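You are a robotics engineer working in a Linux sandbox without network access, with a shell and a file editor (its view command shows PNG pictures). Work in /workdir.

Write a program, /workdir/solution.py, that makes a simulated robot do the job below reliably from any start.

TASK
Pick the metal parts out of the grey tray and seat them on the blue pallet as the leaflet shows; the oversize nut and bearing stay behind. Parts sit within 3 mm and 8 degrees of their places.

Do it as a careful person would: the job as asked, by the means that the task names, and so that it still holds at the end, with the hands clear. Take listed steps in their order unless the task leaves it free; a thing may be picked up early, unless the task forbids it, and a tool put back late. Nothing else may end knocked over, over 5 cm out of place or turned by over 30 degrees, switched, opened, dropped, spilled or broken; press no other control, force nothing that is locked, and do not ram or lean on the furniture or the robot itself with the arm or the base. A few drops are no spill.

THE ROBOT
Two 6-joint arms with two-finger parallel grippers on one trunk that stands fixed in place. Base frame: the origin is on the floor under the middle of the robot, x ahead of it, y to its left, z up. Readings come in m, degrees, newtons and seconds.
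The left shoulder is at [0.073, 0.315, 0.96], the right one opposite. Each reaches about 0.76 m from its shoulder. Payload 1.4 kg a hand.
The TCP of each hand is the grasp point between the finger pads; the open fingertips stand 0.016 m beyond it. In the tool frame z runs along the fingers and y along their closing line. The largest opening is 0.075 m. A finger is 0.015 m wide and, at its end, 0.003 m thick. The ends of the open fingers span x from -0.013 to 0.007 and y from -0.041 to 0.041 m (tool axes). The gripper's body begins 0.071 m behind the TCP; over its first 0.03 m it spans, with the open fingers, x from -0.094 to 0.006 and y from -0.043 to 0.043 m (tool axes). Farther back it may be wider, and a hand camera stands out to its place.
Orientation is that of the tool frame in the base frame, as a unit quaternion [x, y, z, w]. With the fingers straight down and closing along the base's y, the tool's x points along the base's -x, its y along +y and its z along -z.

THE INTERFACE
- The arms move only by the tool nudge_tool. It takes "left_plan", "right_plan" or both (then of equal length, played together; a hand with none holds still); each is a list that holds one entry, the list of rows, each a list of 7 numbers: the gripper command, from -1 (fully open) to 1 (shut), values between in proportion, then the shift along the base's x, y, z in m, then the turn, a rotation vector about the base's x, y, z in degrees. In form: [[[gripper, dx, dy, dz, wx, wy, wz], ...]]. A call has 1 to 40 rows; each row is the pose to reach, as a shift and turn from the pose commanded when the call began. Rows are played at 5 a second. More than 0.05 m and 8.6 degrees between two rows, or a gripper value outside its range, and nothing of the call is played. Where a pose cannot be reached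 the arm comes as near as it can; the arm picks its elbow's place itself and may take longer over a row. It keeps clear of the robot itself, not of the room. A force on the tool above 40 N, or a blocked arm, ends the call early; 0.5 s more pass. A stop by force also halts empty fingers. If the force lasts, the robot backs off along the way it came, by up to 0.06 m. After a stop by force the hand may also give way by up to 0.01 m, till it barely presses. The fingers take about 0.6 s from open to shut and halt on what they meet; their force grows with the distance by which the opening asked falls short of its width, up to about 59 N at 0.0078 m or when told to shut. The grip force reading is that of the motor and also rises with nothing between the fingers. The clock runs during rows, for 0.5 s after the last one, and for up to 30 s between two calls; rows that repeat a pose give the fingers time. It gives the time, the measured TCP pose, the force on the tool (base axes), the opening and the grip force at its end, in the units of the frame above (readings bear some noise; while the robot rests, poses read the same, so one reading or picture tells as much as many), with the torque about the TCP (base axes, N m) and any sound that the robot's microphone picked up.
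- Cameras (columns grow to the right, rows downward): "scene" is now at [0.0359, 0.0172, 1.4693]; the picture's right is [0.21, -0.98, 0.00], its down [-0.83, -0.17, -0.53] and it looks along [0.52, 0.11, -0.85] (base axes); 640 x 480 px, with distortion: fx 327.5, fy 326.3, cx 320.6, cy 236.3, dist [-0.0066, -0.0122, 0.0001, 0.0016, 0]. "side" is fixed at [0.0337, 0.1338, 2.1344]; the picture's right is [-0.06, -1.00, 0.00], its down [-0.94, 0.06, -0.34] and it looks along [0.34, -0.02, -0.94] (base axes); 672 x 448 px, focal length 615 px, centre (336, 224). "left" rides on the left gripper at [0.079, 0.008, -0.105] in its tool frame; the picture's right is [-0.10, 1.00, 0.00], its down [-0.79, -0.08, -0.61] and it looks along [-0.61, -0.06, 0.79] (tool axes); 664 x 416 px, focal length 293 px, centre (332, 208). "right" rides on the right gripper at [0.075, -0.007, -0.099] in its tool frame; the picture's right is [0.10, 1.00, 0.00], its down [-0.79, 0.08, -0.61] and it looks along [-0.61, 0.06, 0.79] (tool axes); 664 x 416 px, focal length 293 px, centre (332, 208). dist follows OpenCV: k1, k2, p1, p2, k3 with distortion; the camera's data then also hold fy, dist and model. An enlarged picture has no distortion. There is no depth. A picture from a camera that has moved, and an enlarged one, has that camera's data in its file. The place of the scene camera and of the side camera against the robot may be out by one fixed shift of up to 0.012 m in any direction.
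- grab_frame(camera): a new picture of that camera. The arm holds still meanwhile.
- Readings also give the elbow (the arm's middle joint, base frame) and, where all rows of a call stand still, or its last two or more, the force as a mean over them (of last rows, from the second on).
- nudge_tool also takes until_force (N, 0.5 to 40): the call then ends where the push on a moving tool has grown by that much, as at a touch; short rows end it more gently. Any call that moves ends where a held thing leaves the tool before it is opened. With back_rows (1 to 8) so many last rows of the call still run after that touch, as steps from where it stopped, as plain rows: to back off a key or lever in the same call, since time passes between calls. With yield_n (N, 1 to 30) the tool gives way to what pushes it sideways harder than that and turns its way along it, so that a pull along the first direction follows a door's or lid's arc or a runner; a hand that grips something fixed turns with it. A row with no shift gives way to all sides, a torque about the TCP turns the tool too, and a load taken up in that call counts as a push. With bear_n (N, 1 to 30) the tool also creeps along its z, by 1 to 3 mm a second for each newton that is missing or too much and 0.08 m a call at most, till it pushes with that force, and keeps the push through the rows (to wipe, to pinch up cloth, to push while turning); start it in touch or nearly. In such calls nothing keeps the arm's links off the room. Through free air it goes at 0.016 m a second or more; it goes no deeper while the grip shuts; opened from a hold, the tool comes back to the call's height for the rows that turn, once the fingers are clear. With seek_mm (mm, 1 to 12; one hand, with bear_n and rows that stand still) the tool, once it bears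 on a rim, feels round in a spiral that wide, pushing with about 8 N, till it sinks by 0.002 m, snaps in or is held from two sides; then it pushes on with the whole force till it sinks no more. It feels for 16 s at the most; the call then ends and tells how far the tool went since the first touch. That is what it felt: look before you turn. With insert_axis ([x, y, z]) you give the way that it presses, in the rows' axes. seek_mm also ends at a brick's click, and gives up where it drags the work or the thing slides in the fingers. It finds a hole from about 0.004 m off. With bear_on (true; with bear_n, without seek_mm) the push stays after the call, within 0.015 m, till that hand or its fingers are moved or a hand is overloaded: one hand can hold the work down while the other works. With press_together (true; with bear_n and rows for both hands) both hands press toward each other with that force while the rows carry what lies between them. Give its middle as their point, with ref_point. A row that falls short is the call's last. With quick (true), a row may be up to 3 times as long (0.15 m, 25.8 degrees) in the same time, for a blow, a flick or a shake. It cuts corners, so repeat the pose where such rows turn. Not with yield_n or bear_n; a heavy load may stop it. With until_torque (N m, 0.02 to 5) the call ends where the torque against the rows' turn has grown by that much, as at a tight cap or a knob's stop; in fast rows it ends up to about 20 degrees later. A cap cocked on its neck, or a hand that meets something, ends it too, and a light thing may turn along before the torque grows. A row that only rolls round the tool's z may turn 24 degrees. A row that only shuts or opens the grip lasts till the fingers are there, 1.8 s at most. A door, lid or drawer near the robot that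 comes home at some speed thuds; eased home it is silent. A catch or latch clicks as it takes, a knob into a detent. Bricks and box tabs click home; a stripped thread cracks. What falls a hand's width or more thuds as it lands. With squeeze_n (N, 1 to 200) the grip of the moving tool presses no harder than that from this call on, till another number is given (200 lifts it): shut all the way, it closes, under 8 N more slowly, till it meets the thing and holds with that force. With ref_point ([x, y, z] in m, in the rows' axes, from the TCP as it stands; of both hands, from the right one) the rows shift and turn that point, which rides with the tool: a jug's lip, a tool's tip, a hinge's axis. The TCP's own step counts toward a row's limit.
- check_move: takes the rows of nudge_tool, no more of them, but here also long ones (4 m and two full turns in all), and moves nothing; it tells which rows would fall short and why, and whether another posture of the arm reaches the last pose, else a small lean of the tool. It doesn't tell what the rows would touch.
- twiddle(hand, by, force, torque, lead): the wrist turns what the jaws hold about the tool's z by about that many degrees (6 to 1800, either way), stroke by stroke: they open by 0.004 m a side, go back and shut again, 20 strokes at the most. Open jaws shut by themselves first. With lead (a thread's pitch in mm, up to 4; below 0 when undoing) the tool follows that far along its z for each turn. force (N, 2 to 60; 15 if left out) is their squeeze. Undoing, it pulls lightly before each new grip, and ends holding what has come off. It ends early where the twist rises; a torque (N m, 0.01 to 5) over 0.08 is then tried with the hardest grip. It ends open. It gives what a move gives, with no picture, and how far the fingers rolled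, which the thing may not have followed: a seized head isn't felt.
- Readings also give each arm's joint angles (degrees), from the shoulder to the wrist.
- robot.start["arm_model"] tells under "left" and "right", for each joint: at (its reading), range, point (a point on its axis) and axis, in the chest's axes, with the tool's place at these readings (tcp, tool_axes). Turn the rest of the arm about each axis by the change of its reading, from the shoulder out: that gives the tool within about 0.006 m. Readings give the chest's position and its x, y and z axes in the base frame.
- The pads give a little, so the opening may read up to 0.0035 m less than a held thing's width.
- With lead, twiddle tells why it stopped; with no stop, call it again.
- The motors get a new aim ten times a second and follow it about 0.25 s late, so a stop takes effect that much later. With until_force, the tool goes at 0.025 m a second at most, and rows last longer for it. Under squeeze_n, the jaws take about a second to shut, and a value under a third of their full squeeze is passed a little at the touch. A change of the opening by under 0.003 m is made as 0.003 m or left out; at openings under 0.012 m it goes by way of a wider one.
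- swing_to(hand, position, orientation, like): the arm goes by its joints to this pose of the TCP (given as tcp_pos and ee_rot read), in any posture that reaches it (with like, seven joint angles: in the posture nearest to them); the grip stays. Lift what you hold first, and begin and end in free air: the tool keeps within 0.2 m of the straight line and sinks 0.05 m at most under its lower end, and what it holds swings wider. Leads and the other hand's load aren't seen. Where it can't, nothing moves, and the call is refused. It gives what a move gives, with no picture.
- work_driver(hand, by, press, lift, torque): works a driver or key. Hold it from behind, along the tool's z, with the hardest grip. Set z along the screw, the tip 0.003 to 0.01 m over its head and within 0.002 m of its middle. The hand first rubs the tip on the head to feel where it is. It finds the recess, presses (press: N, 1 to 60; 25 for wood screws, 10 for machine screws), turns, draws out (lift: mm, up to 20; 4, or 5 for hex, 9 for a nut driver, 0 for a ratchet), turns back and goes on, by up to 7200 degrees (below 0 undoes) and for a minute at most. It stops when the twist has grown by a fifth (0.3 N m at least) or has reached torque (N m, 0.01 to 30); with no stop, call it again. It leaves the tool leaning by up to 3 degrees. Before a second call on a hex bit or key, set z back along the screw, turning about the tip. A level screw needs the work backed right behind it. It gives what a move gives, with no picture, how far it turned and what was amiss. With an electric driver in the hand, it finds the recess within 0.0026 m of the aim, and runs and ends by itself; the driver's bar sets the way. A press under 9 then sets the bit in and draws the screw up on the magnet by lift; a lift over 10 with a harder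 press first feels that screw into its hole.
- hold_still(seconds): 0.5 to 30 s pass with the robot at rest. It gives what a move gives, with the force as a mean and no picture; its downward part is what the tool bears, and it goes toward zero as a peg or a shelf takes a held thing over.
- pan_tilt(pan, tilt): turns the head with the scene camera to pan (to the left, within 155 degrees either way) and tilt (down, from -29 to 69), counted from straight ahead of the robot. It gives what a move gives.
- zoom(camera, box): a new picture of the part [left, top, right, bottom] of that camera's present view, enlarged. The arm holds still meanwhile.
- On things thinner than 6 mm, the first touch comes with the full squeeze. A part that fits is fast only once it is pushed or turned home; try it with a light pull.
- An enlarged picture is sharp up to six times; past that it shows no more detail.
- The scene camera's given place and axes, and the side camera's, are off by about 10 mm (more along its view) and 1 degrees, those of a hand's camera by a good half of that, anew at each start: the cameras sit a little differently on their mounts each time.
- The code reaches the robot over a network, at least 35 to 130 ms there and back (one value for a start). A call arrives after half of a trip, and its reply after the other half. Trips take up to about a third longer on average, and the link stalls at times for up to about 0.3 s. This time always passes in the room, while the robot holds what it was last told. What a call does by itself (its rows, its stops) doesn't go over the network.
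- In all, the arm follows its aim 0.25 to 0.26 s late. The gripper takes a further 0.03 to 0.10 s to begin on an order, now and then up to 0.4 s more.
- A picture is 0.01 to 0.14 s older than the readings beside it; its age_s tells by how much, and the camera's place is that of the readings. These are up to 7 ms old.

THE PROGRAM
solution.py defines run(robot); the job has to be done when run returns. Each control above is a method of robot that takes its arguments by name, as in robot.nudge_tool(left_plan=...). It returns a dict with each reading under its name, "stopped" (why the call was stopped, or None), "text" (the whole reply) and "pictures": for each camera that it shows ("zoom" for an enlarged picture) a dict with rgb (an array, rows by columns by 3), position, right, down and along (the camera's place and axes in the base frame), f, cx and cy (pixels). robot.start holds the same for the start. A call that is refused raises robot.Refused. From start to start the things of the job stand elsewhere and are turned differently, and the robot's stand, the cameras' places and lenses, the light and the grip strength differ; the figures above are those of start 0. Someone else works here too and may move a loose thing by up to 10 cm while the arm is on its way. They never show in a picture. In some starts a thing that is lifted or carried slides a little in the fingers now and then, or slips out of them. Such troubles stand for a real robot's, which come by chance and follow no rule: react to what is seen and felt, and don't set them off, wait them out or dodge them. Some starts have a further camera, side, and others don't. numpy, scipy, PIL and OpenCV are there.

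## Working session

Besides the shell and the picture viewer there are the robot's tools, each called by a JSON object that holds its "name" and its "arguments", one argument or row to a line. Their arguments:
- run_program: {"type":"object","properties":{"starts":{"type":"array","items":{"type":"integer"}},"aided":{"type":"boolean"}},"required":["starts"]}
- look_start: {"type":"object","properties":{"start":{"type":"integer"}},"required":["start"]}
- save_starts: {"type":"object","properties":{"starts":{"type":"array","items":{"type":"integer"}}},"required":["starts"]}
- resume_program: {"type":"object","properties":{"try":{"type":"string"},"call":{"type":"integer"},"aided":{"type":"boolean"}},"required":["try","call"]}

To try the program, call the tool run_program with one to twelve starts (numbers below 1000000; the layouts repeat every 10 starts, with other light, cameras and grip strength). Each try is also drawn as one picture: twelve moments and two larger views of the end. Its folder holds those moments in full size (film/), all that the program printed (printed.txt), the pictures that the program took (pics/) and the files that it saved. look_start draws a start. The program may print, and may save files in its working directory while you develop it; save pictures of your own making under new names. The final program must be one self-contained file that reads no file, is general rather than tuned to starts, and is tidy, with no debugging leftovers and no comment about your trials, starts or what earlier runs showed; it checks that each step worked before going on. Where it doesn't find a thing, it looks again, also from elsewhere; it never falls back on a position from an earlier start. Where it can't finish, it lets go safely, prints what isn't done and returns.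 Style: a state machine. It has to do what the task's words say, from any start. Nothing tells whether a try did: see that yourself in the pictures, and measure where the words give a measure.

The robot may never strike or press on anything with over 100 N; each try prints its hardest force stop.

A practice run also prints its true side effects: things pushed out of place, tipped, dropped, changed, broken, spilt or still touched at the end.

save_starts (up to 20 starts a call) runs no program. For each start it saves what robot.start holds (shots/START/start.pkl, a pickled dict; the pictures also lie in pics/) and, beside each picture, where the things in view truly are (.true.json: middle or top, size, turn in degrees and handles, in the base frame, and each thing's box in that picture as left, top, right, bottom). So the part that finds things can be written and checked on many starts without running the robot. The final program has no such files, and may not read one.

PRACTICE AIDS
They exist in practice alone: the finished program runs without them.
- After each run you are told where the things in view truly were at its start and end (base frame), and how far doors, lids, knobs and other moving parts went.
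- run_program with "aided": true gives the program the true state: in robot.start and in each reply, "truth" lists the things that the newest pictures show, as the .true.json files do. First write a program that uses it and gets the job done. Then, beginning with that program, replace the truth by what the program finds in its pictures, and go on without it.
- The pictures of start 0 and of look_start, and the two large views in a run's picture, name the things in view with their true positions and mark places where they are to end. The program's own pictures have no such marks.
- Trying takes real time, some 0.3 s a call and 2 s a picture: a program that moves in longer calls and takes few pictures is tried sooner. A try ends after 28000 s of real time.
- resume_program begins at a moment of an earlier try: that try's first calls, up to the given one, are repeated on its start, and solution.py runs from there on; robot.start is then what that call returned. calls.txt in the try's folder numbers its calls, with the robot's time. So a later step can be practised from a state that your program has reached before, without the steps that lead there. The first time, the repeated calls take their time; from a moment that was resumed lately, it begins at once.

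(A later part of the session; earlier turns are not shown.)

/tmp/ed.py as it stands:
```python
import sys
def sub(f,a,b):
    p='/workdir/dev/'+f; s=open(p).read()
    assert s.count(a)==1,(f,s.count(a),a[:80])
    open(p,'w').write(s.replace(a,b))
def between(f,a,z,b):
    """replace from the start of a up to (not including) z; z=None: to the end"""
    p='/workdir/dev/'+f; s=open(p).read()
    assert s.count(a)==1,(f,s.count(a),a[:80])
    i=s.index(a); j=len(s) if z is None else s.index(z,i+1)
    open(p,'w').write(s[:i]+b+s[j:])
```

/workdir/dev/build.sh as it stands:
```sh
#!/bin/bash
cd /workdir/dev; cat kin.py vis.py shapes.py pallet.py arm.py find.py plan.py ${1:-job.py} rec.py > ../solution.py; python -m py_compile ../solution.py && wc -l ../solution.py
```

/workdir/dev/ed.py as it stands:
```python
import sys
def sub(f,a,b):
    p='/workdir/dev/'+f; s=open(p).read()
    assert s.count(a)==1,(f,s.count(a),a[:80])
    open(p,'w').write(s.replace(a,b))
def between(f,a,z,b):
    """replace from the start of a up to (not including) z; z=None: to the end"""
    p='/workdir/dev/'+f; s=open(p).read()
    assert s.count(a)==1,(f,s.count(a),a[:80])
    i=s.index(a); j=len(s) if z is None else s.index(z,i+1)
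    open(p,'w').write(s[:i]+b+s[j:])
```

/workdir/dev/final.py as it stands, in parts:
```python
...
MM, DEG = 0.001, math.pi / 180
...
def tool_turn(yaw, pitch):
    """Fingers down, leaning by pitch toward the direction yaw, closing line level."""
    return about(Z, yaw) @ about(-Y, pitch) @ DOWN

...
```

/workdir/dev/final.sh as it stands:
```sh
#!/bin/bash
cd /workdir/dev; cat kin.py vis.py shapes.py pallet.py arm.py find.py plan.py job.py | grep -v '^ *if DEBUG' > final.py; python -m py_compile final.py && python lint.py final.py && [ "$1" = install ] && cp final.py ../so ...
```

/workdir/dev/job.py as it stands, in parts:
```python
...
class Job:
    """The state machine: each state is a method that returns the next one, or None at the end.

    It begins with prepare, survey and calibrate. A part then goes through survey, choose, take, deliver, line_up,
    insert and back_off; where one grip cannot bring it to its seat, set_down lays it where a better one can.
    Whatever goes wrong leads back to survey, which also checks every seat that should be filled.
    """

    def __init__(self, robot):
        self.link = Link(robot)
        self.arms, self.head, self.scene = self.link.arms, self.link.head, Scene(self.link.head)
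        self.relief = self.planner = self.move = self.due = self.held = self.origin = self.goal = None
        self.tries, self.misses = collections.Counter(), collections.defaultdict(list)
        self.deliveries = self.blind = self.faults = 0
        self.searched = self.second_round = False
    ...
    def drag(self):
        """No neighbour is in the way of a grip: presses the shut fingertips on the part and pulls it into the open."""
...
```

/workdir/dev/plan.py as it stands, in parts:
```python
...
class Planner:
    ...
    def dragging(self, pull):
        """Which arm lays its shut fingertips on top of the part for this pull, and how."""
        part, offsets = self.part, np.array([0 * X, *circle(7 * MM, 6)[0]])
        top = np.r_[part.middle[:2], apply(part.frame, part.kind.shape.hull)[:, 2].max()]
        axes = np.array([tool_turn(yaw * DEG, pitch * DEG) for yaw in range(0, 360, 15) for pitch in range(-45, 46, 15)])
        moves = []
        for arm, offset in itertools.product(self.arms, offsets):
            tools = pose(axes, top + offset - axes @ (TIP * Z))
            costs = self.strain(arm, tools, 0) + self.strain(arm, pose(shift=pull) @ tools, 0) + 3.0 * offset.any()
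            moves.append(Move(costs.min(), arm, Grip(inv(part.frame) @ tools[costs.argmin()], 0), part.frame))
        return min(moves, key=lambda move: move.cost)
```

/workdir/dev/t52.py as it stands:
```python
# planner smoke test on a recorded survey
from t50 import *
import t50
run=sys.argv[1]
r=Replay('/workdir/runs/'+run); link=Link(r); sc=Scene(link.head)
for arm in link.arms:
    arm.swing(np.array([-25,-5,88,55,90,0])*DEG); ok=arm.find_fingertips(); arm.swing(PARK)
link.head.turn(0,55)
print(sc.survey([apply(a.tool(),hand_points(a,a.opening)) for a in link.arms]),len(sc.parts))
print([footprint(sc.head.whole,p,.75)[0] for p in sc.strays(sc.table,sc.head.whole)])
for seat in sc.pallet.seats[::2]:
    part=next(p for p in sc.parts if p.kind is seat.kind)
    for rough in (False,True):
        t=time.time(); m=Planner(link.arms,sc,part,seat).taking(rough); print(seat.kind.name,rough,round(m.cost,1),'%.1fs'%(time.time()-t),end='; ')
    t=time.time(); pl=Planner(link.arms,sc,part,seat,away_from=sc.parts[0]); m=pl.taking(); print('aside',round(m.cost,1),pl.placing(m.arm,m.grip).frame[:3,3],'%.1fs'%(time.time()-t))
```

```bash
cd /workdir/dev; cat odd.sh; cat meas.py; cat judge.py; cat lg.py; ls /workdir
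```

```text
#!/bin/bash
cd /workdir/dev; python judge.py "$1_*" | grep -v 'OK \[\] \[\] All' | cut -c1-170
for r in ../runs/$1_*; do echo "== ${r##*/}: $(grep -E 'stopped|reach|sound|LOST|ROUTE|FAULT|NONE|search|swept|sits|still|let_go|look_round|make_room|locate|on top' $r/log.txt | tr -s ' ' | cut -c1-60 | tr '\n' ';')" | cut -c1-700
python lg.py ${r##*/} | grep -E ' i-?[0-9]+ w-?[0-9]+ i|T\.[0-3]|H\.[0-4]|P\.[0-5]|g0\.0|m\[[^]]*[0-9][0-9]' | sed -E 's/\|SETTLE[^|]*\|//g' | cut -c1-230; done
# stdin: per line "start px py yaw" + 12 x "x y z" (mm) in the reply's order + yaws of nuts and keys
import sys,numpy as np
S=[[(-96,54),(-40,54)],[(30,54),(92,54)],[(-96,0),(-40,0)],[(26,0)],[(92,2)],[(-98,-54),(-46,-54)],[(18,-54),(88,-54)]]; Zs=[775.5,777.5,772,778,767,766.5,767]
for l in sys.stdin:
    v=np.array(l.replace('|',' ').split(),float); a=np.radians(v[3]); R=np.array([[np.cos(a),-np.sin(a)],[np.sin(a),np.cos(a)]]); P=v[4:40].reshape(12,3); i=0; worst=[]
    for seats,z in zip(S,Zs):
        pts=P[i:i+len(seats)]; i+=len(seats)
        worst.append(max(min(np.linalg.norm(np.r_[v[1:3]+R@s,z]-p) for p in pts) for s in seats))
    turn=[abs((y-v[3]+m/2)%m-m/2) for y,m in zip(v[40:],(60,60,180,180))]
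    print(int(v[0]),'worst mm by kind',np.round(worst,1),'worst turn',max(turn),'OK' if max(worst)<3 and max(turn)<8 else 'BAD')
import pickle,sys,glob,numpy as np
SEATS=[('screw',-96,54,.7755),('screw',-40,54,.7755),('bush',30,54,.7775),('bush',92,54,.7775),('collar',-96,0,.772),('collar',-40,0,.772),('pulley',26,0,.778),('ball bearing',92,2,.767),('steel nut',-98,-54,.7665),('steel nut',-46,-54,.7665),('key',18,-54,.767),('key',88,-54,.767)]
for f in sorted(glob.glob('/workdir/runs/%s/rec.pkl'%sys.argv[1])):
    R=pickle.load(open(f,'rb')); T=[l[2]['truth'] for l in R['log'] if l[2].get('truth') and l[0]=='grab_frame' and l[1]['camera']=='scene']
    if not T: continue
    first,last=T[0],T[-1]; P=[t for t in last if 'pallet' in t['name']]
    if not P: print(f,'no pallet'); continue
    P=P[0]; a=np.radians(P['yaw']+90+180); best=None
    for a in np.radians(P['yaw']+np.array([0,90,180,270])):
        Rm=np.array([[np.cos(a),-np.sin(a)],[np.sin(a),np.cos(a)]]); out=[]
        for n,x,y,z in SEATS:
            p=np.r_[P['centre'][:2]+Rm@[x/1e3,y/1e3],z]; c=[t for t in last if n in t['name']]
            t=min(c,key=lambda t:np.linalg.norm(t['centre']-p)) if c else None
            out.append((n,np.linalg.norm(t['centre']-p)*1e3 if t else 999,t['tilt'] if t else 0,(t['centre'][2]-z)*1e3 if t else 0))
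        s=sum(min(o[1],30) for o in out)
        if best is None or s<best[0]: best=(s,out)
    bad=['%s %.0fmm z%+.0f t%d'%(o[0],o[1],o[3],o[2]) for o in best[1] if o[1]>2.6 or min(o[2],180-o[2] if o[0] in('collar','ball bearing','steel nut','key') else 999)>5]
    moved=['%s moved %.0f'%(t['name'],np.linalg.norm(np.subtract(t['centre'],u['centre']))*1e3) for t in first for u in last if t['name']==u['name'] and any(w in t['name'] for w in('pallet','tray','oversize','leaflet')) and np.linalg.norm(np.subtract(t['centre'],u['centre']))>.003]
    print(f.split('/')[-2],'calls',len(R['log']),'OK' if not bad else 'BAD',bad,moved,open(f[:-7]+'printed.txt').read().strip().replace('\n',' ')[-130:])
# terse log: one line a move; only odd values are shown in full
import sys,re
import numpy as np
def vec(s):
    m=re.search(r'\[([^\]]*)\]',s); return np.array([float(x) for x in m.group(1).split()]) if m else None
def f(v): return '['+' '.join('%.0f'%x for x in v)+']'
for run in sys.argv[1].split(','):
  lo,hi=(int(sys.argv[2]),int(sys.argv[3])) if len(sys.argv)>2 else (0,10**6)
  out=[];print('==',run)
  for l in open('/workdir/runs/%s/log.txt'%run):
    n,_,t=l.strip().partition(' '); t=re.sub(' +',' ',t).strip()
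    if not n.isdigit() or not lo<=int(n)<=hi: continue
    w=t.split()
    if re.search(r'[LR][0-9.]+ a-?\d+ t',t) or t.endswith('NONE'):
        out.append(('\n%s '%n if not re.match(r'[LR][0-9.]+ |NONE',t) else '> ')+re.sub(r' w\d+','',t).replace('j6=','j'))
    elif len(w)==1 and w[0] in('survey','choose','take','deliver','back_off','insert','set_down','line_up','prepare','approach'): pass
    elif w[0]=='miss':
        v=vec(t); out.append('m'+f(v) if np.linalg.norm(v)>5 else '.')
    elif w[0]=='take': out.append('T'+w[2][1:]+(f(vec(t)) if np.linalg.norm(vec(t))>5 else ''))
    elif w[0]=='held': out.append('H'+w[2][1:]+(f(vec(t)) if abs(vec(t)).max()>3 else ''))
    elif w[0] in('pallet','tray'): out.append(w[0][0].upper()+w[1][1:]+(f(vec(t)) if abs(vec(t)).max()>5 else ''))
    elif w[0]=='grip': out.append('g'+w[1]+(f(vec(t)) if abs(vec(t)).max()>3 else ''))
    elif w[0] in('in','wiggled','down'): out.append(w[0][0]+'%.0f'%vec(t)[2])
    else: out.append('|'+t[:70]+'|')
  print(' '.join(out).replace('. .','..').replace('. .','..'))
__pycache__
dev
pics
runs
shots
solution.py
start0
```

```bash
cd /workdir/dev; export OMP_NUM_THREADS=1; cat > /tmp/e.py <<'EOF'
from ed import *
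sub('plan.py','''        axes = np.array([tool_turn(yaw * DEG, pitch * DEG) for yaw in range(0, 360, 15) for pitch in range(-45, 46, 15)])
''','''        axes = np.array([tool_turn(yaw * DEG, pitch * DEG)
                         for yaw in range(0, 360, 15) for pitch in range(-45, 46, 15)])
''')
sub('job.py','''    Whatever goes wrong leads back to survey, which also checks every seat that should be filled.
''','''    A part that is not seen leads to search, one that no grip fits to make_room and drag.
    Whatever goes wrong leads back to survey, which also checks every seat that should be filled.
''')
EOF
PYTHONPATH=. python /tmp/e.py; ./final.sh; ./build.sh; python t52.py 2>&1 | tail -5
```

```text
undefined []
unused []
unused attrs set()
long []
2238 final.py
2327 ../solution.py
Traceback (most recent call last):
  File "/workdir/dev/t52.py", line 4, in <module>
    run=sys.argv[1]
        ~~~~~~~~^^^
IndexError: list index out of range
```

{"name": "run_program", "arguments": {
  "starts": [112,113,114,115,116,117,118,119,120,121],
  "aided": true
}}

```text
start 112: the program ran to its end; ended at 1111 s after 638 calls; force stops 0; side effects: none; picture: runs/039_start112/film.png
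truly, at the start (base frame, m): kit pallet middle [0.468, -0.264, 0.761], turned 64.0 degrees; cap screw middle [0.491, 0.262, 0.812], turned 9.0 degrees; cap screw middle [0.489, 0.036, 0.812], turned -14.0 degrees; bronze bush middle [0.566, 0.275, 0.817], turned -89.0 degrees; bronze bush middle [0.494, 0.111, 0.817], turned -89.0 degrees; shaft collar middle [0.567, 0.015, 0.811], turned 111.0 degrees; shaft collar middle [0.423, 0.146, 0.811], turned -14.0 degrees; toothed pulley middle [0.487, 0.183, 0.817], turned -89.0 degrees; ball bearing middle [0.417, 0.212, 0.811], turned -89.0 degrees; steel nut middle [0.571, 0.146, 0.811], turned -75.0 degrees; steel nut middle [0.41, 0.276, 0.811], turned -48.0 degrees; parallel key middle [0.561, 0.205, 0.81], turned -27.0 degrees; parallel key middle [0.421, 0.022, 0.81], turned 15.0 degrees; oversize nut middle [0.41, 0.088, 0.813], turned -69.0 degrees; oversize bearing middle [0.558, 0.081, 0.811], turned -89.0 degrees; grey picking tray middle [0.485, 0.147, 0.799], turned 1.0 degrees
truly, at the end (base frame, m): kit pallet middle [0.468, -0.264, 0.761], turned 64.0 degrees; cap screw middle [0.378, -0.327, 0.775], turned -43.0 degrees; cap screw middle [0.403, -0.277, 0.775], turned -70.0 degrees; bronze bush middle [0.46, -0.158, 0.777], turned -153.0 degrees; bronze bush middle [0.433, -0.213, 0.777], turned -103.0 degrees; shaft collar middle [0.451, -0.3, 0.772], turned 82.0 degrees; shaft collar middle [0.427, -0.35, 0.772], turned -102.0 degrees; toothed pulley middle [0.48, -0.241, 0.778], turned -149.0 degrees; ball bearing middle [0.507, -0.18, 0.767], turned 117.0 degrees; steel nut middle [0.498, -0.329, 0.766], turned -116.0 degrees; steel nut middle [0.474, -0.376, 0.766], turned -116.0 degrees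; parallel key middle [0.555, -0.208, 0.767], turned 64.0 degrees; parallel key middle [0.525, -0.27, 0.767], turned 64.0 degrees
All twelve parts are seated.
real 1141 cpu 174

start 113: the program ran to its end; ended at 878 s after 525 calls; force stops 0; side effects: none; picture: runs/039_start113/film.png
truly, at the start (base frame, m): kit pallet middle [0.433, -0.393, 0.761], turned 93.0 degrees; cap screw middle [0.474, 0.161, 0.812], turned 9.0 degrees; cap screw middle [0.472, -0.065, 0.812], turned -14.0 degrees; bronze bush middle [0.549, 0.174, 0.817], turned -90.0 degrees; bronze bush middle [0.477, 0.01, 0.817], turned -90.0 degrees; shaft collar middle [0.549, -0.086, 0.811], turned 110.0 degrees; shaft collar middle [0.406, 0.045, 0.811], turned -15.0 degrees; toothed pulley middle [0.47, 0.082, 0.817], turned -90.0 degrees; ball bearing middle [0.4, 0.111, 0.811], turned -90.0 degrees; steel nut middle [0.554, 0.044, 0.811], turned -76.0 degrees; steel nut middle [0.393, 0.175, 0.811], turned -49.0 degrees; parallel key middle [0.544, 0.104, 0.81], turned -28.0 degrees; parallel key middle [0.403, -0.079, 0.81], turned 14.0 degrees; oversize nut middle [0.393, -0.013, 0.813], turned -70.0 degrees; oversize bearing middle [0.541, -0.02, 0.811], turned -90.0 degrees; grey picking tray middle [0.468, 0.046, 0.799], turned 0.0 degrees
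truly, at the end (base frame, m): kit pallet middle [0.433, -0.393, 0.761], turned 93.0 degrees; cap screw middle [0.385, -0.492, 0.775], turned 74.0 degrees; cap screw middle [0.382, -0.435, 0.775], turned 22.0 degrees; bronze bush middle [0.374, -0.304, 0.777], turned -124.0 degrees; bronze bush middle [0.377, -0.366, 0.777], turned 125.0 degrees; shaft collar middle [0.435, -0.432, 0.772], turned -64.0 degrees; shaft collar middle [0.438, -0.489, 0.772], turned -72.0 degrees; toothed pulley middle [0.432, -0.367, 0.778], turned -150.0 degrees; ball bearing middle [0.426, -0.301, 0.767], turned -5.0 degrees; steel nut middle [0.493, -0.488, 0.766], turned -147.0 degrees; steel nut middle [0.49, -0.436, 0.766], turned -87.0 degrees; parallel key middle [0.482, -0.302, 0.767], turned 93.0 degrees; parallel key middle [0.486, -0.372, 0.767], turned -86.0 degrees
All twelve parts are seated.
real 913 cpu 114

start 114: the program ran to its end; ended at 1089 s after 644 calls; force stops 0; side effects: none; picture: runs/039_start114/film.png
truly, at the start (base frame, m): kit pallet middle [0.517, -0.282, 0.761], turned 170.0 degrees; cap screw middle [0.533, 0.283, 0.812], turned 4.0 degrees; cap screw middle [0.513, 0.058, 0.812], turned -18.0 degrees; bronze bush middle [0.609, 0.29, 0.817], turned -94.0 degrees; bronze bush middle [0.523, 0.132, 0.817], turned -94.0 degrees; shaft collar middle [0.588, 0.031, 0.811], turned 106.0 degrees; shaft collar middle [0.456, 0.173, 0.811], turned -19.0 degrees; toothed pulley middle [0.522, 0.204, 0.817], turned -94.0 degrees; ball bearing middle [0.455, 0.239, 0.811], turned -94.0 degrees; steel nut middle [0.603, 0.16, 0.811], turned -80.0 degrees; steel nut middle [0.453, 0.303, 0.811], turned -53.0 degrees; parallel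 key middle [0.598, 0.221, 0.81], turned -32.0 degrees; parallel key middle [0.443, 0.049, 0.81], turned 10.0 degrees; oversize nut middle [0.438, 0.116, 0.813], turned -74.0 degrees; oversize bearing middle [0.585, 0.097, 0.811], turned -94.0 degrees; grey picking tray middle [0.518, 0.168, 0.799], turned -4.0 degrees
truly, at the end (base frame, m): kit pallet middle [0.517, -0.282, 0.761], turned 170.0 degrees; cap screw middle [0.603, -0.351, 0.775], turned 78.0 degrees; cap screw middle [0.548, -0.342, 0.775], turned 61.0 degrees; bronze bush middle [0.417, -0.32, 0.777], turned -166.0 degrees; bronze bush middle [0.478, -0.33, 0.777], turned -115.0 degrees; shaft collar middle [0.557, -0.288, 0.772], turned 172.0 degrees; shaft collar middle [0.612, -0.298, 0.772], turned -3.0 degrees; toothed pulley middle [0.492, -0.278, 0.778], turned -131.0 degrees; ball bearing middle [0.426, -0.268, 0.767], turned -60.0 degrees; steel nut middle [0.572, -0.236, 0.766], turned -10.0 degrees; steel nut middle [0.623, -0.245, 0.766], turned -70.0 degrees; parallel key middle [0.44, -0.214, 0.767], turned -10.0 degrees; parallel key middle [0.509, -0.226, 0.767], turned -10.0 degrees
All twelve parts are seated.
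real 1082 cpu 157

start 115: the program ran to its end; ended at 1057 s after 651 calls; force stops 0; side effects: none; picture: runs/039_start115/film.png
truly, at the start (base frame, m): kit pallet middle [0.419, -0.241, 0.761], turned -160.0 degrees; cap screw middle [0.374, 0.344, 0.812], turned 10.0 degrees; cap screw middle [0.375, 0.118, 0.812], turned -13.0 degrees; bronze bush middle [0.448, 0.359, 0.817], turned -89.0 degrees; bronze bush middle [0.378, 0.193, 0.817], turned -89.0 degrees; shaft collar middle [0.452, 0.099, 0.811], turned 111.0 degrees; shaft collar middle [0.307, 0.228, 0.811], turned -14.0 degrees; toothed pulley middle [0.37, 0.265, 0.817], turned -89.0 degrees; ball bearing middle [0.3, 0.294, 0.811], turned -89.0 degrees; steel nut middle [0.455, 0.229, 0.811], turned -75.0 degrees; steel nut middle [0.292, 0.357, 0.811], turned -48.0 degrees; parallel key middle [0.444, 0.289, 0.81], turned -27.0 degrees; parallel key middle [0.306, 0.104, 0.81], turned 15.0 degrees; oversize nut middle [0.295, 0.169, 0.813], turned -69.0 degrees; oversize bearing middle [0.443, 0.165, 0.811], turned -89.0 degrees; grey picking tray middle [0.369, 0.229, 0.799], turned 1.0 degrees
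truly, at the end (base frame, m): kit pallet middle [0.419, -0.241, 0.761], turned -160.0 degrees; cap screw middle [0.528, -0.258, 0.775], turned 60.0 degrees; cap screw middle [0.476, -0.277, 0.775], turned -22.0 degrees; bronze bush middle [0.352, -0.324, 0.777], turned -97.0 degrees; bronze bush middle [0.411, -0.302, 0.777], turned -153.0 degrees; shaft collar middle [0.457, -0.227, 0.772], turned 11.0 degrees; shaft collar middle [0.51, -0.207, 0.772], turned -83.0 degrees; toothed pulley middle [0.395, -0.25, 0.778], turned -141.0 degrees; ball bearing middle [0.334, -0.274, 0.767], turned 144.0 degrees; steel nut middle [0.444, -0.175, 0.766], turned -100.0 degrees; steel nut middle [0.493, -0.156, 0.766], turned -100.0 degrees; parallel key middle [0.318, -0.221, 0.767], turned -160.0 degrees; parallel key middle [0.384, -0.196, 0.767], turned 20.0 degrees; grey picking tray middle [0.369, 0.229, 0.799], turned 1.0 degrees; oversize nut middle [0.295, 0.17, 0.813], turned -69.0 degrees
All twelve parts are seated.
real 1141 cpu 177

start 116: the program ran to its end; ended at 1048 s after 612 calls; force stops 0; side effects: none; picture: runs/039_start116/film.png
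truly, at the start (base frame, m): kit pallet middle [0.506, -0.187, 0.761], turned -23.0 degrees; cap screw middle [0.479, 0.346, 0.812], turned 15.0 degrees; cap screw middle [0.502, 0.122, 0.812], turned -8.0 degrees; bronze bush middle [0.553, 0.368, 0.817], turned -83.0 degrees; bronze bush middle [0.499, 0.196, 0.817], turned -83.0 degrees; shaft collar middle [0.581, 0.11, 0.811], turned 117.0 degrees; shaft collar middle [0.425, 0.224, 0.811], turned -8.0 degrees; toothed pulley middle [0.484, 0.267, 0.817], turned -83.0 degrees; ball bearing middle [0.411, 0.289, 0.811], turned -83.0 degrees; steel nut middle [0.572, 0.239, 0.811], turned -69.0 degrees; steel nut middle [0.397, 0.352, 0.811], turned -42.0 degrees; parallel key middle [0.555, 0.298, 0.81], turned -21.0 degrees; parallel key middle [0.435, 0.1, 0.81], turned 21.0 degrees; oversize nut middle [0.418, 0.165, 0.813], turned -63.0 degrees; grey picking tray middle [0.486, 0.231, 0.799], turned 7.0 degrees; oversize bearing middle [0.566, 0.174, 0.811], turned -83.0 degrees
truly, at the end (base frame, m): kit pallet middle [0.506, -0.187, 0.761], turned -23.0 degrees; cap screw middle [0.491, -0.121, 0.775], turned 124.0 degrees; cap screw middle [0.439, -0.1, 0.775], turned 9.0 degrees; bronze bush middle [0.612, -0.174, 0.777], turned -152.0 degrees; bronze bush middle [0.555, -0.149, 0.777], turned 43.0 degrees; shaft collar middle [0.418, -0.15, 0.772], turned 142.0 degrees; shaft collar middle [0.469, -0.172, 0.772], turned 31.0 degrees; toothed pulley middle [0.531, -0.198, 0.778], turned -43.0 degrees; ball bearing middle [0.592, -0.221, 0.767], turned -92.0 degrees; steel nut middle [0.396, -0.199, 0.766], turned -143.0 degrees; steel nut middle [0.444, -0.219, 0.766], turned 157.0 degrees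; parallel key middle [0.566, -0.27, 0.767], turned -23.0 degrees; parallel key middle [0.502, -0.244, 0.767], turned -23.0 degrees
All twelve parts are seated.
real 1055 cpu 156

start 117: the program ran to its end; ended at 842 s after 490 calls; force stops 0; side effects: none; picture: runs/039_start117/film.png
truly, at the start (base frame, m): kit pallet middle [0.433, -0.335, 0.761], turned -11.0 degrees; cap screw middle [0.47, 0.166, 0.812], turned 6.0 degrees; cap screw middle [0.458, -0.06, 0.812], turned -16.0 degrees; bronze bush middle [0.546, 0.176, 0.817], turned -92.0 degrees; bronze bush middle [0.466, 0.015, 0.817], turned -92.0 degrees; shaft collar middle [0.535, -0.084, 0.811], turned 108.0 degrees; shaft collar middle [0.397, 0.053, 0.811], turned -17.0 degrees; toothed pulley middle [0.462, 0.087, 0.817], turned -92.0 degrees; ball bearing middle [0.393, 0.119, 0.811], turned -92.0 degrees; steel nut middle [0.545, 0.046, 0.811], turned -78.0 degrees; steel nut middle [0.39, 0.183, 0.811], turned -51.0 degrees; parallel key middle [0.537, 0.106, 0.81], turned -30.0 degrees; parallel key middle [0.389, -0.071, 0.81], turned 12.0 degrees; oversize nut middle [0.381, -0.004, 0.813], turned -72.0 degrees; oversize bearing middle [0.529, -0.017, 0.811], turned -92.0 degrees; grey picking tray middle [0.459, 0.051, 0.799], turned -2.0 degrees
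truly, at the end (base frame, m): kit pallet middle [0.433, -0.335, 0.761], turned -11.0 degrees; cap screw middle [0.349, -0.264, 0.775], turned -30.0 degrees; cap screw middle [0.404, -0.274, 0.775], turned -8.0 degrees; bronze bush middle [0.533, -0.3, 0.777], turned -149.0 degrees; bronze bush middle [0.472, -0.288, 0.777], turned 129.0 degrees; shaft collar middle [0.393, -0.326, 0.772], turned -77.0 degrees; shaft collar middle [0.339, -0.317, 0.772], turned -136.0 degrees; toothed pulley middle [0.458, -0.339, 0.778], turned -9.0 degrees; ball bearing middle [0.523, -0.35, 0.767], turned -100.0 degrees; steel nut middle [0.326, -0.369, 0.766], turned 170.0 degrees; steel nut middle [0.378, -0.379, 0.766], turned -130.0 degrees; parallel key middle [0.508, -0.404, 0.767], turned -11.0 degrees; parallel key middle [0.44, -0.391, 0.767], turned -11.0 degrees
All twelve parts are seated.
real 849 cpu 114

start 118: the program ran to its end; ended at 966 s after 565 calls; force stops 0; side effects: none; picture: runs/039_start118/film.png
truly, at the start (base frame, m): kit pallet middle [0.459, -0.278, 0.761], turned 152.0 degrees; cap screw middle [0.448, 0.31, 0.812], turned 9.0 degrees; cap screw middle [0.447, 0.084, 0.812], turned -14.0 degrees; bronze bush middle [0.523, 0.324, 0.817], turned -89.0 degrees; bronze bush middle [0.451, 0.159, 0.817], turned -89.0 degrees; shaft collar middle [0.524, 0.064, 0.811], turned 111.0 degrees; shaft collar middle [0.381, 0.195, 0.811], turned -14.0 degrees; toothed pulley middle [0.444, 0.231, 0.817], turned -89.0 degrees; ball bearing middle [0.374, 0.26, 0.811], turned -89.0 degrees; steel nut middle [0.529, 0.194, 0.811], turned -75.0 degrees; steel nut middle [0.367, 0.324, 0.811], turned -48.0 degrees; parallel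 key middle [0.518, 0.254, 0.81], turned -27.0 degrees; parallel key middle [0.378, 0.071, 0.81], turned 15.0 degrees; oversize nut middle [0.367, 0.136, 0.813], turned -69.0 degrees; grey picking tray middle [0.443, 0.195, 0.799], turned 1.0 degrees; oversize bearing middle [0.515, 0.13, 0.811], turned -89.0 degrees
truly, at the end (base frame, m): kit pallet middle [0.459, -0.278, 0.761], turned 152.0 degrees; cap screw middle [0.519, -0.371, 0.775], turned 89.0 degrees; cap screw middle [0.469, -0.345, 0.775], turned 65.0 degrees; bronze bush middle [0.352, -0.283, 0.777], turned -6.0 degrees; bronze bush middle [0.407, -0.313, 0.777], turned -145.0 degrees; shaft collar middle [0.494, -0.297, 0.772], turned -101.0 degrees; shaft collar middle [0.544, -0.323, 0.772], turned -35.0 degrees; toothed pulley middle [0.436, -0.266, 0.778], turned -78.0 degrees; ball bearing middle [0.377, -0.238, 0.767], turned -89.0 degrees; steel nut middle [0.525, -0.253, 0.766], turned 32.0 degrees; steel nut middle [0.571, -0.277, 0.766], turned 32.0 degrees; parallel key middle [0.406, -0.19, 0.767], turned -28.0 degrees; parallel key middle [0.468, -0.222, 0.767], turned -28.0 degrees; oversize nut middle [0.367, 0.136, 0.813], turned -69.0 degrees; grey picking tray middle [0.443, 0.195, 0.799], turned 1.0 degrees
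All twelve parts are seated.
real 995 cpu 139

start 119: the program ran to its end; ended at 807 s after 497 calls; force stops 0; side effects: none; picture: runs/039_start119/film.png
truly, at the start (base frame, m): kit pallet middle [0.432, -0.32, 0.761], turned 145.0 degrees; cap screw middle [0.43, 0.218, 0.812], turned 6.0 degrees; cap screw middle [0.417, -0.008, 0.812], turned -17.0 degrees; bronze bush middle [0.505, 0.228, 0.817], turned -92.0 degrees; bronze bush middle [0.425, 0.067, 0.817], turned -92.0 degrees; shaft collar middle [0.493, -0.032, 0.811], turned 108.0 degrees; shaft collar middle [0.357, 0.106, 0.811], turned -17.0 degrees; toothed pulley middle [0.422, 0.139, 0.817], turned -92.0 degrees; ball bearing middle [0.353, 0.172, 0.811], turned -92.0 degrees; steel nut middle [0.504, 0.098, 0.811], turned -78.0 degrees; steel nut middle [0.35, 0.236, 0.811], turned -51.0 degrees; parallel key middle [0.497, 0.158, 0.81], turned -30.0 degrees; parallel key middle [0.348, -0.018, 0.81], turned 12.0 degrees; oversize nut middle [0.34, 0.048, 0.813], turned -72.0 degrees; oversize bearing middle [0.488, 0.034, 0.811], turned -92.0 degrees; grey picking tray middle [0.418, 0.103, 0.799], turned -2.0 degrees
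truly, at the end (base frame, m): kit pallet middle [0.432, -0.32, 0.761], turned 145.0 degrees; cap screw middle [0.434, -0.387, 0.775], turned 96.0 degrees; cap screw middle [0.48, -0.419, 0.775], turned -32.0 degrees; bronze bush middle [0.325, -0.312, 0.777], turned -164.0 degrees; bronze bush middle [0.376, -0.347, 0.777], turned -59.0 degrees; shaft collar middle [0.464, -0.342, 0.772], turned -5.0 degrees; shaft collar middle [0.51, -0.374, 0.772], turned -67.0 degrees; toothed pulley middle [0.411, -0.305, 0.778], turned -130.0 degrees; ball bearing middle [0.355, -0.269, 0.767], turned -99.0 degrees; steel nut middle [0.543, -0.331, 0.766], turned -155.0 degrees; steel nut middle [0.5, -0.302, 0.766], turned -35.0 degrees; parallel key middle [0.39, -0.226, 0.767], turned -35.0 degrees; parallel key middle [0.448, -0.266, 0.767], turned -35.0 degrees
All twelve parts are seated.
real 824 cpu 116

start 120: the program ran to its end; ended at 1027 s after 577 calls; force stops 0; side effects: none; picture: runs/039_start120/film.png
truly, at the start (base frame, m): kit pallet middle [0.513, -0.117, 0.761], turned -43.0 degrees; cap screw middle [0.521, 0.417, 0.812], turned 16.0 degrees; cap screw middle [0.548, 0.193, 0.812], turned -7.0 degrees; bronze bush middle [0.594, 0.44, 0.817], turned -82.0 degrees; bronze bush middle [0.543, 0.267, 0.817], turned -82.0 degrees; shaft collar middle [0.627, 0.182, 0.811], turned 118.0 degrees; shaft collar middle [0.469, 0.294, 0.811], turned -7.0 degrees; toothed pulley middle [0.527, 0.338, 0.817], turned -82.0 degrees; ball bearing middle [0.454, 0.358, 0.811], turned -82.0 degrees; steel nut middle [0.615, 0.312, 0.811], turned -68.0 degrees; steel nut middle [0.439, 0.421, 0.811], turned -41.0 degrees; parallel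 key middle [0.597, 0.37, 0.81], turned -20.0 degrees; parallel key middle [0.481, 0.17, 0.81], turned 22.0 degrees; oversize nut middle [0.462, 0.234, 0.813], turned -62.0 degrees; grey picking tray middle [0.53, 0.302, 0.799], turned 8.0 degrees; oversize bearing middle [0.61, 0.246, 0.811], turned -82.0 degrees
truly, at the end (base frame, m): kit pallet middle [0.513, -0.117, 0.761], turned -43.0 degrees; cap screw middle [0.52, -0.05, 0.775], turned 39.0 degrees; cap screw middle [0.479, -0.012, 0.775], turned 22.0 degrees; bronze bush middle [0.617, -0.14, 0.777], turned -162.0 degrees; bronze bush middle [0.572, -0.098, 0.777], turned 139.0 degrees; shaft collar middle [0.484, -0.089, 0.772], turned 144.0 degrees; shaft collar middle [0.443, -0.051, 0.772], turned 146.0 degrees; toothed pulley middle [0.532, -0.135, 0.778], turned 112.0 degrees; ball bearing middle [0.581, -0.178, 0.767], turned -68.0 degrees; steel nut middle [0.443, -0.125, 0.766], turned -103.0 degrees; steel nut middle [0.404, -0.089, 0.766], turned -163.0 degrees; parallel key middle [0.54, -0.217, 0.767], turned -43.0 degrees; parallel key middle [0.489, -0.169, 0.767], turned -43.0 degrees; oversize nut middle [0.462, 0.234, 0.813], turned -62.0 degrees; grey picking tray middle [0.53, 0.302, 0.799], turned 8.0 degrees
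All twelve parts are seated.
real 989 cpu 139

start 121: the program ran to its end; ended at 894 s after 551 calls; force stops 0; side effects: none; picture: runs/039_start121/film.png
truly, at the start (base frame, m): kit pallet middle [0.451, -0.28, 0.761], turned -18.0 degrees; cap screw middle [0.406, 0.221, 0.812], turned 15.0 degrees; cap screw middle [0.43, -0.003, 0.812], turned -7.0 degrees; bronze bush middle [0.479, 0.243, 0.817], turned -83.0 degrees; bronze bush middle [0.425, 0.071, 0.817], turned -83.0 degrees; shaft collar middle [0.509, -0.015, 0.811], turned 117.0 degrees; shaft collar middle [0.352, 0.099, 0.811], turned -8.0 degrees; toothed pulley middle [0.411, 0.142, 0.817], turned -83.0 degrees; ball bearing middle [0.338, 0.163, 0.811], turned -83.0 degrees; steel nut middle [0.499, 0.115, 0.811], turned -69.0 degrees; steel nut middle [0.324, 0.226, 0.811], turned -42.0 degrees; parallel key middle [0.481, 0.173, 0.81], turned -21.0 degrees; parallel key middle [0.363, -0.025, 0.81], turned 21.0 degrees; oversize nut middle [0.345, 0.039, 0.813], turned -63.0 degrees; leaflet middle [0.743, -0.211, 0.873], turned -83.0 degrees; oversize bearing middle [0.493, 0.05, 0.811], turned -83.0 degrees
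truly, at the end (base frame, m): kit pallet middle [0.451, -0.28, 0.761], turned -18.0 degrees; cap screw middle [0.429, -0.217, 0.775], turned -6.0 degrees; cap screw middle [0.376, -0.199, 0.775], turned 2.0 degrees; bronze bush middle [0.555, -0.257, 0.777], turned -55.0 degrees; bronze bush middle [0.496, -0.238, 0.777], turned 58.0 degrees; shaft collar middle [0.413, -0.268, 0.772], turned 65.0 degrees; shaft collar middle [0.359, -0.251, 0.772], turned 6.0 degrees; toothed pulley middle [0.476, -0.288, 0.778], turned -143.0 degrees; ball bearing middle [0.539, -0.306, 0.767], turned -36.0 degrees; steel nut middle [0.39, -0.318, 0.766], turned -138.0 degrees; steel nut middle [0.341, -0.302, 0.766], turned -17.0 degrees; parallel key middle [0.519, -0.358, 0.767], turned -18.0 degrees; parallel key middle [0.452, -0.337, 0.767], turned -18.0 degrees
All twelve parts are seated.
real 912 cpu 131
```

```bash
cd /workdir/dev; export OMP_NUM_THREADS=1; python judge.py '039_*'; ./odd.sh 039
```

```text
039_start112 calls 638 OK [] [] All twelve parts are seated. real 1141 cpu 174
039_start113 calls 525 OK [] [] All twelve parts are seated. real 913 cpu 114
039_start114 calls 644 OK [] [] All twelve parts are seated. real 1082 cpu 157
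039_start115 calls 651 OK [] [] All twelve parts are seated. real 1141 cpu 177
039_start116 calls 612 OK [] [] All twelve parts are seated. real 1055 cpu 156
039_start117 calls 490 OK [] [] All twelve parts are seated. real 849 cpu 114
039_start118 calls 565 OK [] [] All twelve parts are seated. real 995 cpu 139
039_start119 calls 497 OK [] [] All twelve parts are seated. real 824 cpu 116
039_start120 calls 577 OK [] [] All twelve parts are seated. real 989 cpu 139
039_start121 calls 551 OK [] [] All twelve parts are seated. real 912 cpu 131
== 039_start112: 177 ROUTE LACKS 0.6;247 still pulley 0.15 0.0;
72 screw L7.3 a90 t3 j-48 @0.48,0.29,0.81 P.86 T.84 . g16.7 > L7.3 a90 t3 j23 @0.32,0.40,0.75 P.00 P.18[-1 26 29 -2 0 -2] d-2 
93 screw L4.3 a54 t-31 j15 @0.31,0.40,0.75 P.14[-6 17 12 -0 -0 0] P.26[-18 16 8 -3 -3 -2] T.78 . g16.5 > L3.4 a54 t55 j6 seat H.71 P.86 > L9.6 a52 t-33 j53 @0.30,0.37,0.75 P.00 P.00 d-0 
119 screw L6.9 a54 t-31 j54 @0.30,0.37,0.75 P.00 P.00 T.81 . m[3 4 1] .. g16.5 > L4.7 a54 t55 j6 seat H.67 P.89 H.74 P.79 m[-1 0 -6] m[0 3 -4] > L5.1 a54 t54 j5 seat H.84 P.89 H.75 P.73 ..... i0 
161 screw L7.7 a-90 t-3 j-87 @0.48,0.01,0.81 P.85 T.36 . g16.5 > L6.7 a-90 t-3 j-74 @0.31,0.43,0.75 P.00 P.00 d-0 |ROUTE LACKS 0.6| 
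183 screw L3.6 a54 t-31 j60 @0.30,0.42,0.75 P.00 P.00 T.79 ... g16.5 > L2.6 a54 t55 j3 seat H.79[1 -0 4 -0 1 1] P.89 H.81 P.80 ..... i0 
369 pulley L3.2 a0 t0 j-58 @0.52,0.28,0.80 P.84 T.73 . g20.2 > L3.2 a0 t0 j-86 @0.31,-0.13,0.74 P.65 P.11[-28 -13 34 1 -1 1] d-1 
416 bearing L3.5 a0 t0 j-8 @0.42,0.21,0.80 P.84 T.93 . g46.0 > L3.5 a0 t0 j-86 @0.31,-0.13,0.74 P.85 P.14[-33 -15 35 0 2 -0] d-2 
467 nut L3.2 a0 t0 j-39 @0.42,0.28,0.80 P.90 T.83 . g23.1 > L3.2 a0 t0 j-86 @0.31,-0.13,0.74 P.96 P.12[-33 -14 33 0 0 -1] d-0 
== 039_start113: 
137 screw R5.3 a-54 t31 j93 @0.49,-0.10,0.82 P.77 T.53 . g16.5 > R3.7 a-54 t-54 j97 seat H.82 P.81 H.79 P.82 m[-2 2 -4] .... i16 w16 i16 w16 i16 w16 i0 
335 bearing R0.8 a-11 t-11 j113 @0.40,0.11,0.81 P.88 T.83 . g46.0 > R0.2 a-11 t-11 j-36 seat H.70 P.73 H.69 P.72 .... i3 w4 i2 w3 i3 w4 i4 w4 i4 w4 i4 w4 i3 w4 > R1.4 a-11 t-11 j-11 seat H.83 P.69 H.79 P.72 .. i2 w3 
== 039_start114: 
|calibrate| P.90[-9 -9 -15 -2 -0 -5] P.91[-8 -1 -4 1 0 -0] P.87 P.88 P.91 P.89 P.96 P.86 P.55[10 -2 -1 -0 3 -1] P.93 P.84 P.82 P.90 P.89 P.92 P.90 
126 screw L8.0 a102 t15 j84 @0.51,0.04,0.81 P.86 T.70 . g16.7 > L7.8 a102 t15 j-91 @0.41,-0.09,0.74 P.00 P.00 d-1 
== 039_start115: 
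452 bearing L3.3 a0 t0 j1 @0.29,0.29,0.81 P.85 T.90 . g46.0 > L3.3 a0 t0 j-4 @0.31,-0.08,0.75 P.58 P.58 d-1 
474 bearing R0.3 a11 t11 j9 @0.31,-0.08,0.75 P.88 T.90 . g46.0 > R0.1 a11 t11 j42 seat H.91 P.89 H.92 P.87 .... i4 w4 i0 
504 nut L3.0 a0 t0 j-52 @0.28,0.35,0.82 P.92 T.82 . g22.9 > L3.0 a0 t0 j2 @0.26,-0.10,0.75 P.55 P.60 d0 
== 039_start116: 357 still pulley 0.44 0.98;
|calibrate| P.88[7 2 4 0 3 4] P.90 P.88 P.89 P.90 P.89 P.83 P.90 P.43[8 2 5 -4 -2 4] P.90[-4 10 3 2 -1 7] P.96 P.96 P.92 P.93 P.93 P.93 
== 039_start117: 
64 screw L6.5 a90 t3 j-39 @0.44,0.21,0.82 P.84 T.76 . g16.8 > L6.5 a90 t3 j-4 @0.28,0.37,0.76 P.00 P.15[4 18 42 -5 5 -3] d-1 
85 screw L3.5 a54 t-31 j-4 @0.28,0.37,0.76 P.28[-14 8 12 -0 0 -0] P.17[-22 10 44 -2 1 -1] T.81 . g16.5 > L2.6 a54 t55 j17 seat H.75 P.85 H.81 P.79 ..... i0 
115 screw R7.1 a102 t15 j-19 @0.43,-0.06,0.82 P.86 T.69 . g16.8 > R6.9 a102 t15 j67 @0.30,-0.44,0.76 P.00 P.00 d-3 
138 screw R3.5 a54 t-31 j43 @0.30,-0.44,0.76 P.00 P.29[-20 2 -1 -0 -0 0] T.75 .. g16.5 > R2.6 a54 t54 j-0 seat H.85 P.89 H.86 P.79 m[-4 -0 -4] .... i-0 
299 pulley R1.5 a-21 t-21 j109 @0.45,0.11,0.82 P.73 T.09[-9 -14 -0] 
== 039_start118: 
97 screw R3.9 a-50 t36 j-17 @0.35,-0.08,0.75 P.57 T.66 .. g16.5 > R2.7 a-50 t-50 j68 seat H.77 P.65 H.76 P.68 .. i1 
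296 collar R0.0 a0 t0 j32 @0.36,-0.08,0.75 P.76 T.38 . g30.8 > R0.0 a0 t0 j-15 seat H.80 P.73 H.71 P.76 . i-0 
== 039_start119: 53 ROUTE LACKS 0.6;
== 039_start120: 354 still pulley 0.48 0.98;
|calibrate| P.88[10 7 6 -0 -0 1] P.89 P.89 P.88 P.85 P.78 P.87 P.82 P.20[-2 -20 29 2 -5 7] P.93[-7 -15 14 -1 -3 -1] P.98 P.92 P.90 
87 screw R3.7 a54 t-31 j-60 @0.38,-0.01,0.75 P.23[-2 6 11 -0 0 -0] P.18[-14 7 41 -4 2 -3] T.77 ..... g16.8 > R2.6 a54 t54 j1 seat H.66[-3 0 -2 0 -2 -1] P.80 H.62 P.79 ... i0 
143 screw R3.8 a54 t-31 j-60 @0.38,-0.01,0.75 P.00 P.16[-15 7 45 -2 1 -3] T.74 .. m[-3 -4 -1] m[4 4 1] . g16.8[1 4 2] > R2.9 a54 t54 j-3 seat H.74[-4 0 0 0 -4 -1] P.84 H.76 P.78 . i-0 
== 039_start121: 
70 screw R7.0 a102 t15 j-24 @0.40,-0.03,0.82 P.86 T.70 . g16.7 > R6.7 a102 t15 j34 @0.28,-0.44,0.76 P.00 P.00 d-1 
92 screw R3.5 a54 t-31 j22 @0.28,-0.43,0.76 P.00 P.00 T.78 . g16.5 > R2.6 a54 t54 j2 seat H.74 P.92 H.76 P.83 .. i-0 
118 screw L6.7 a90 t3 j-35 @0.37,0.25,0.82 P.85 T.73 . g16.8 > L6.7 a90 t3 j5 @0.29,0.41,0.76 P.00 P.00 d-1 
140 screw L3.7 a54 t-31 j2 @0.28,0.41,0.76 P.00 P.24[-37 5 20 -4 -2 -3] T.74 . g16.7 > L2.8 a54 t54 j29 seat H.84 P.90 H.79 P.88 . m[4 3 -2] ... i-0 
```

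```bash
cd /workdir/dev; export OMP_NUM_THREADS=1; cp final.py cand_039.py; sed -i 's/^DROP=0$/DROP=0.04/' rec.py; ./build.sh; grep -n '^DROP' ../solution.py
```

```text
2327 ../solution.py
2311:DROP=0.04
```

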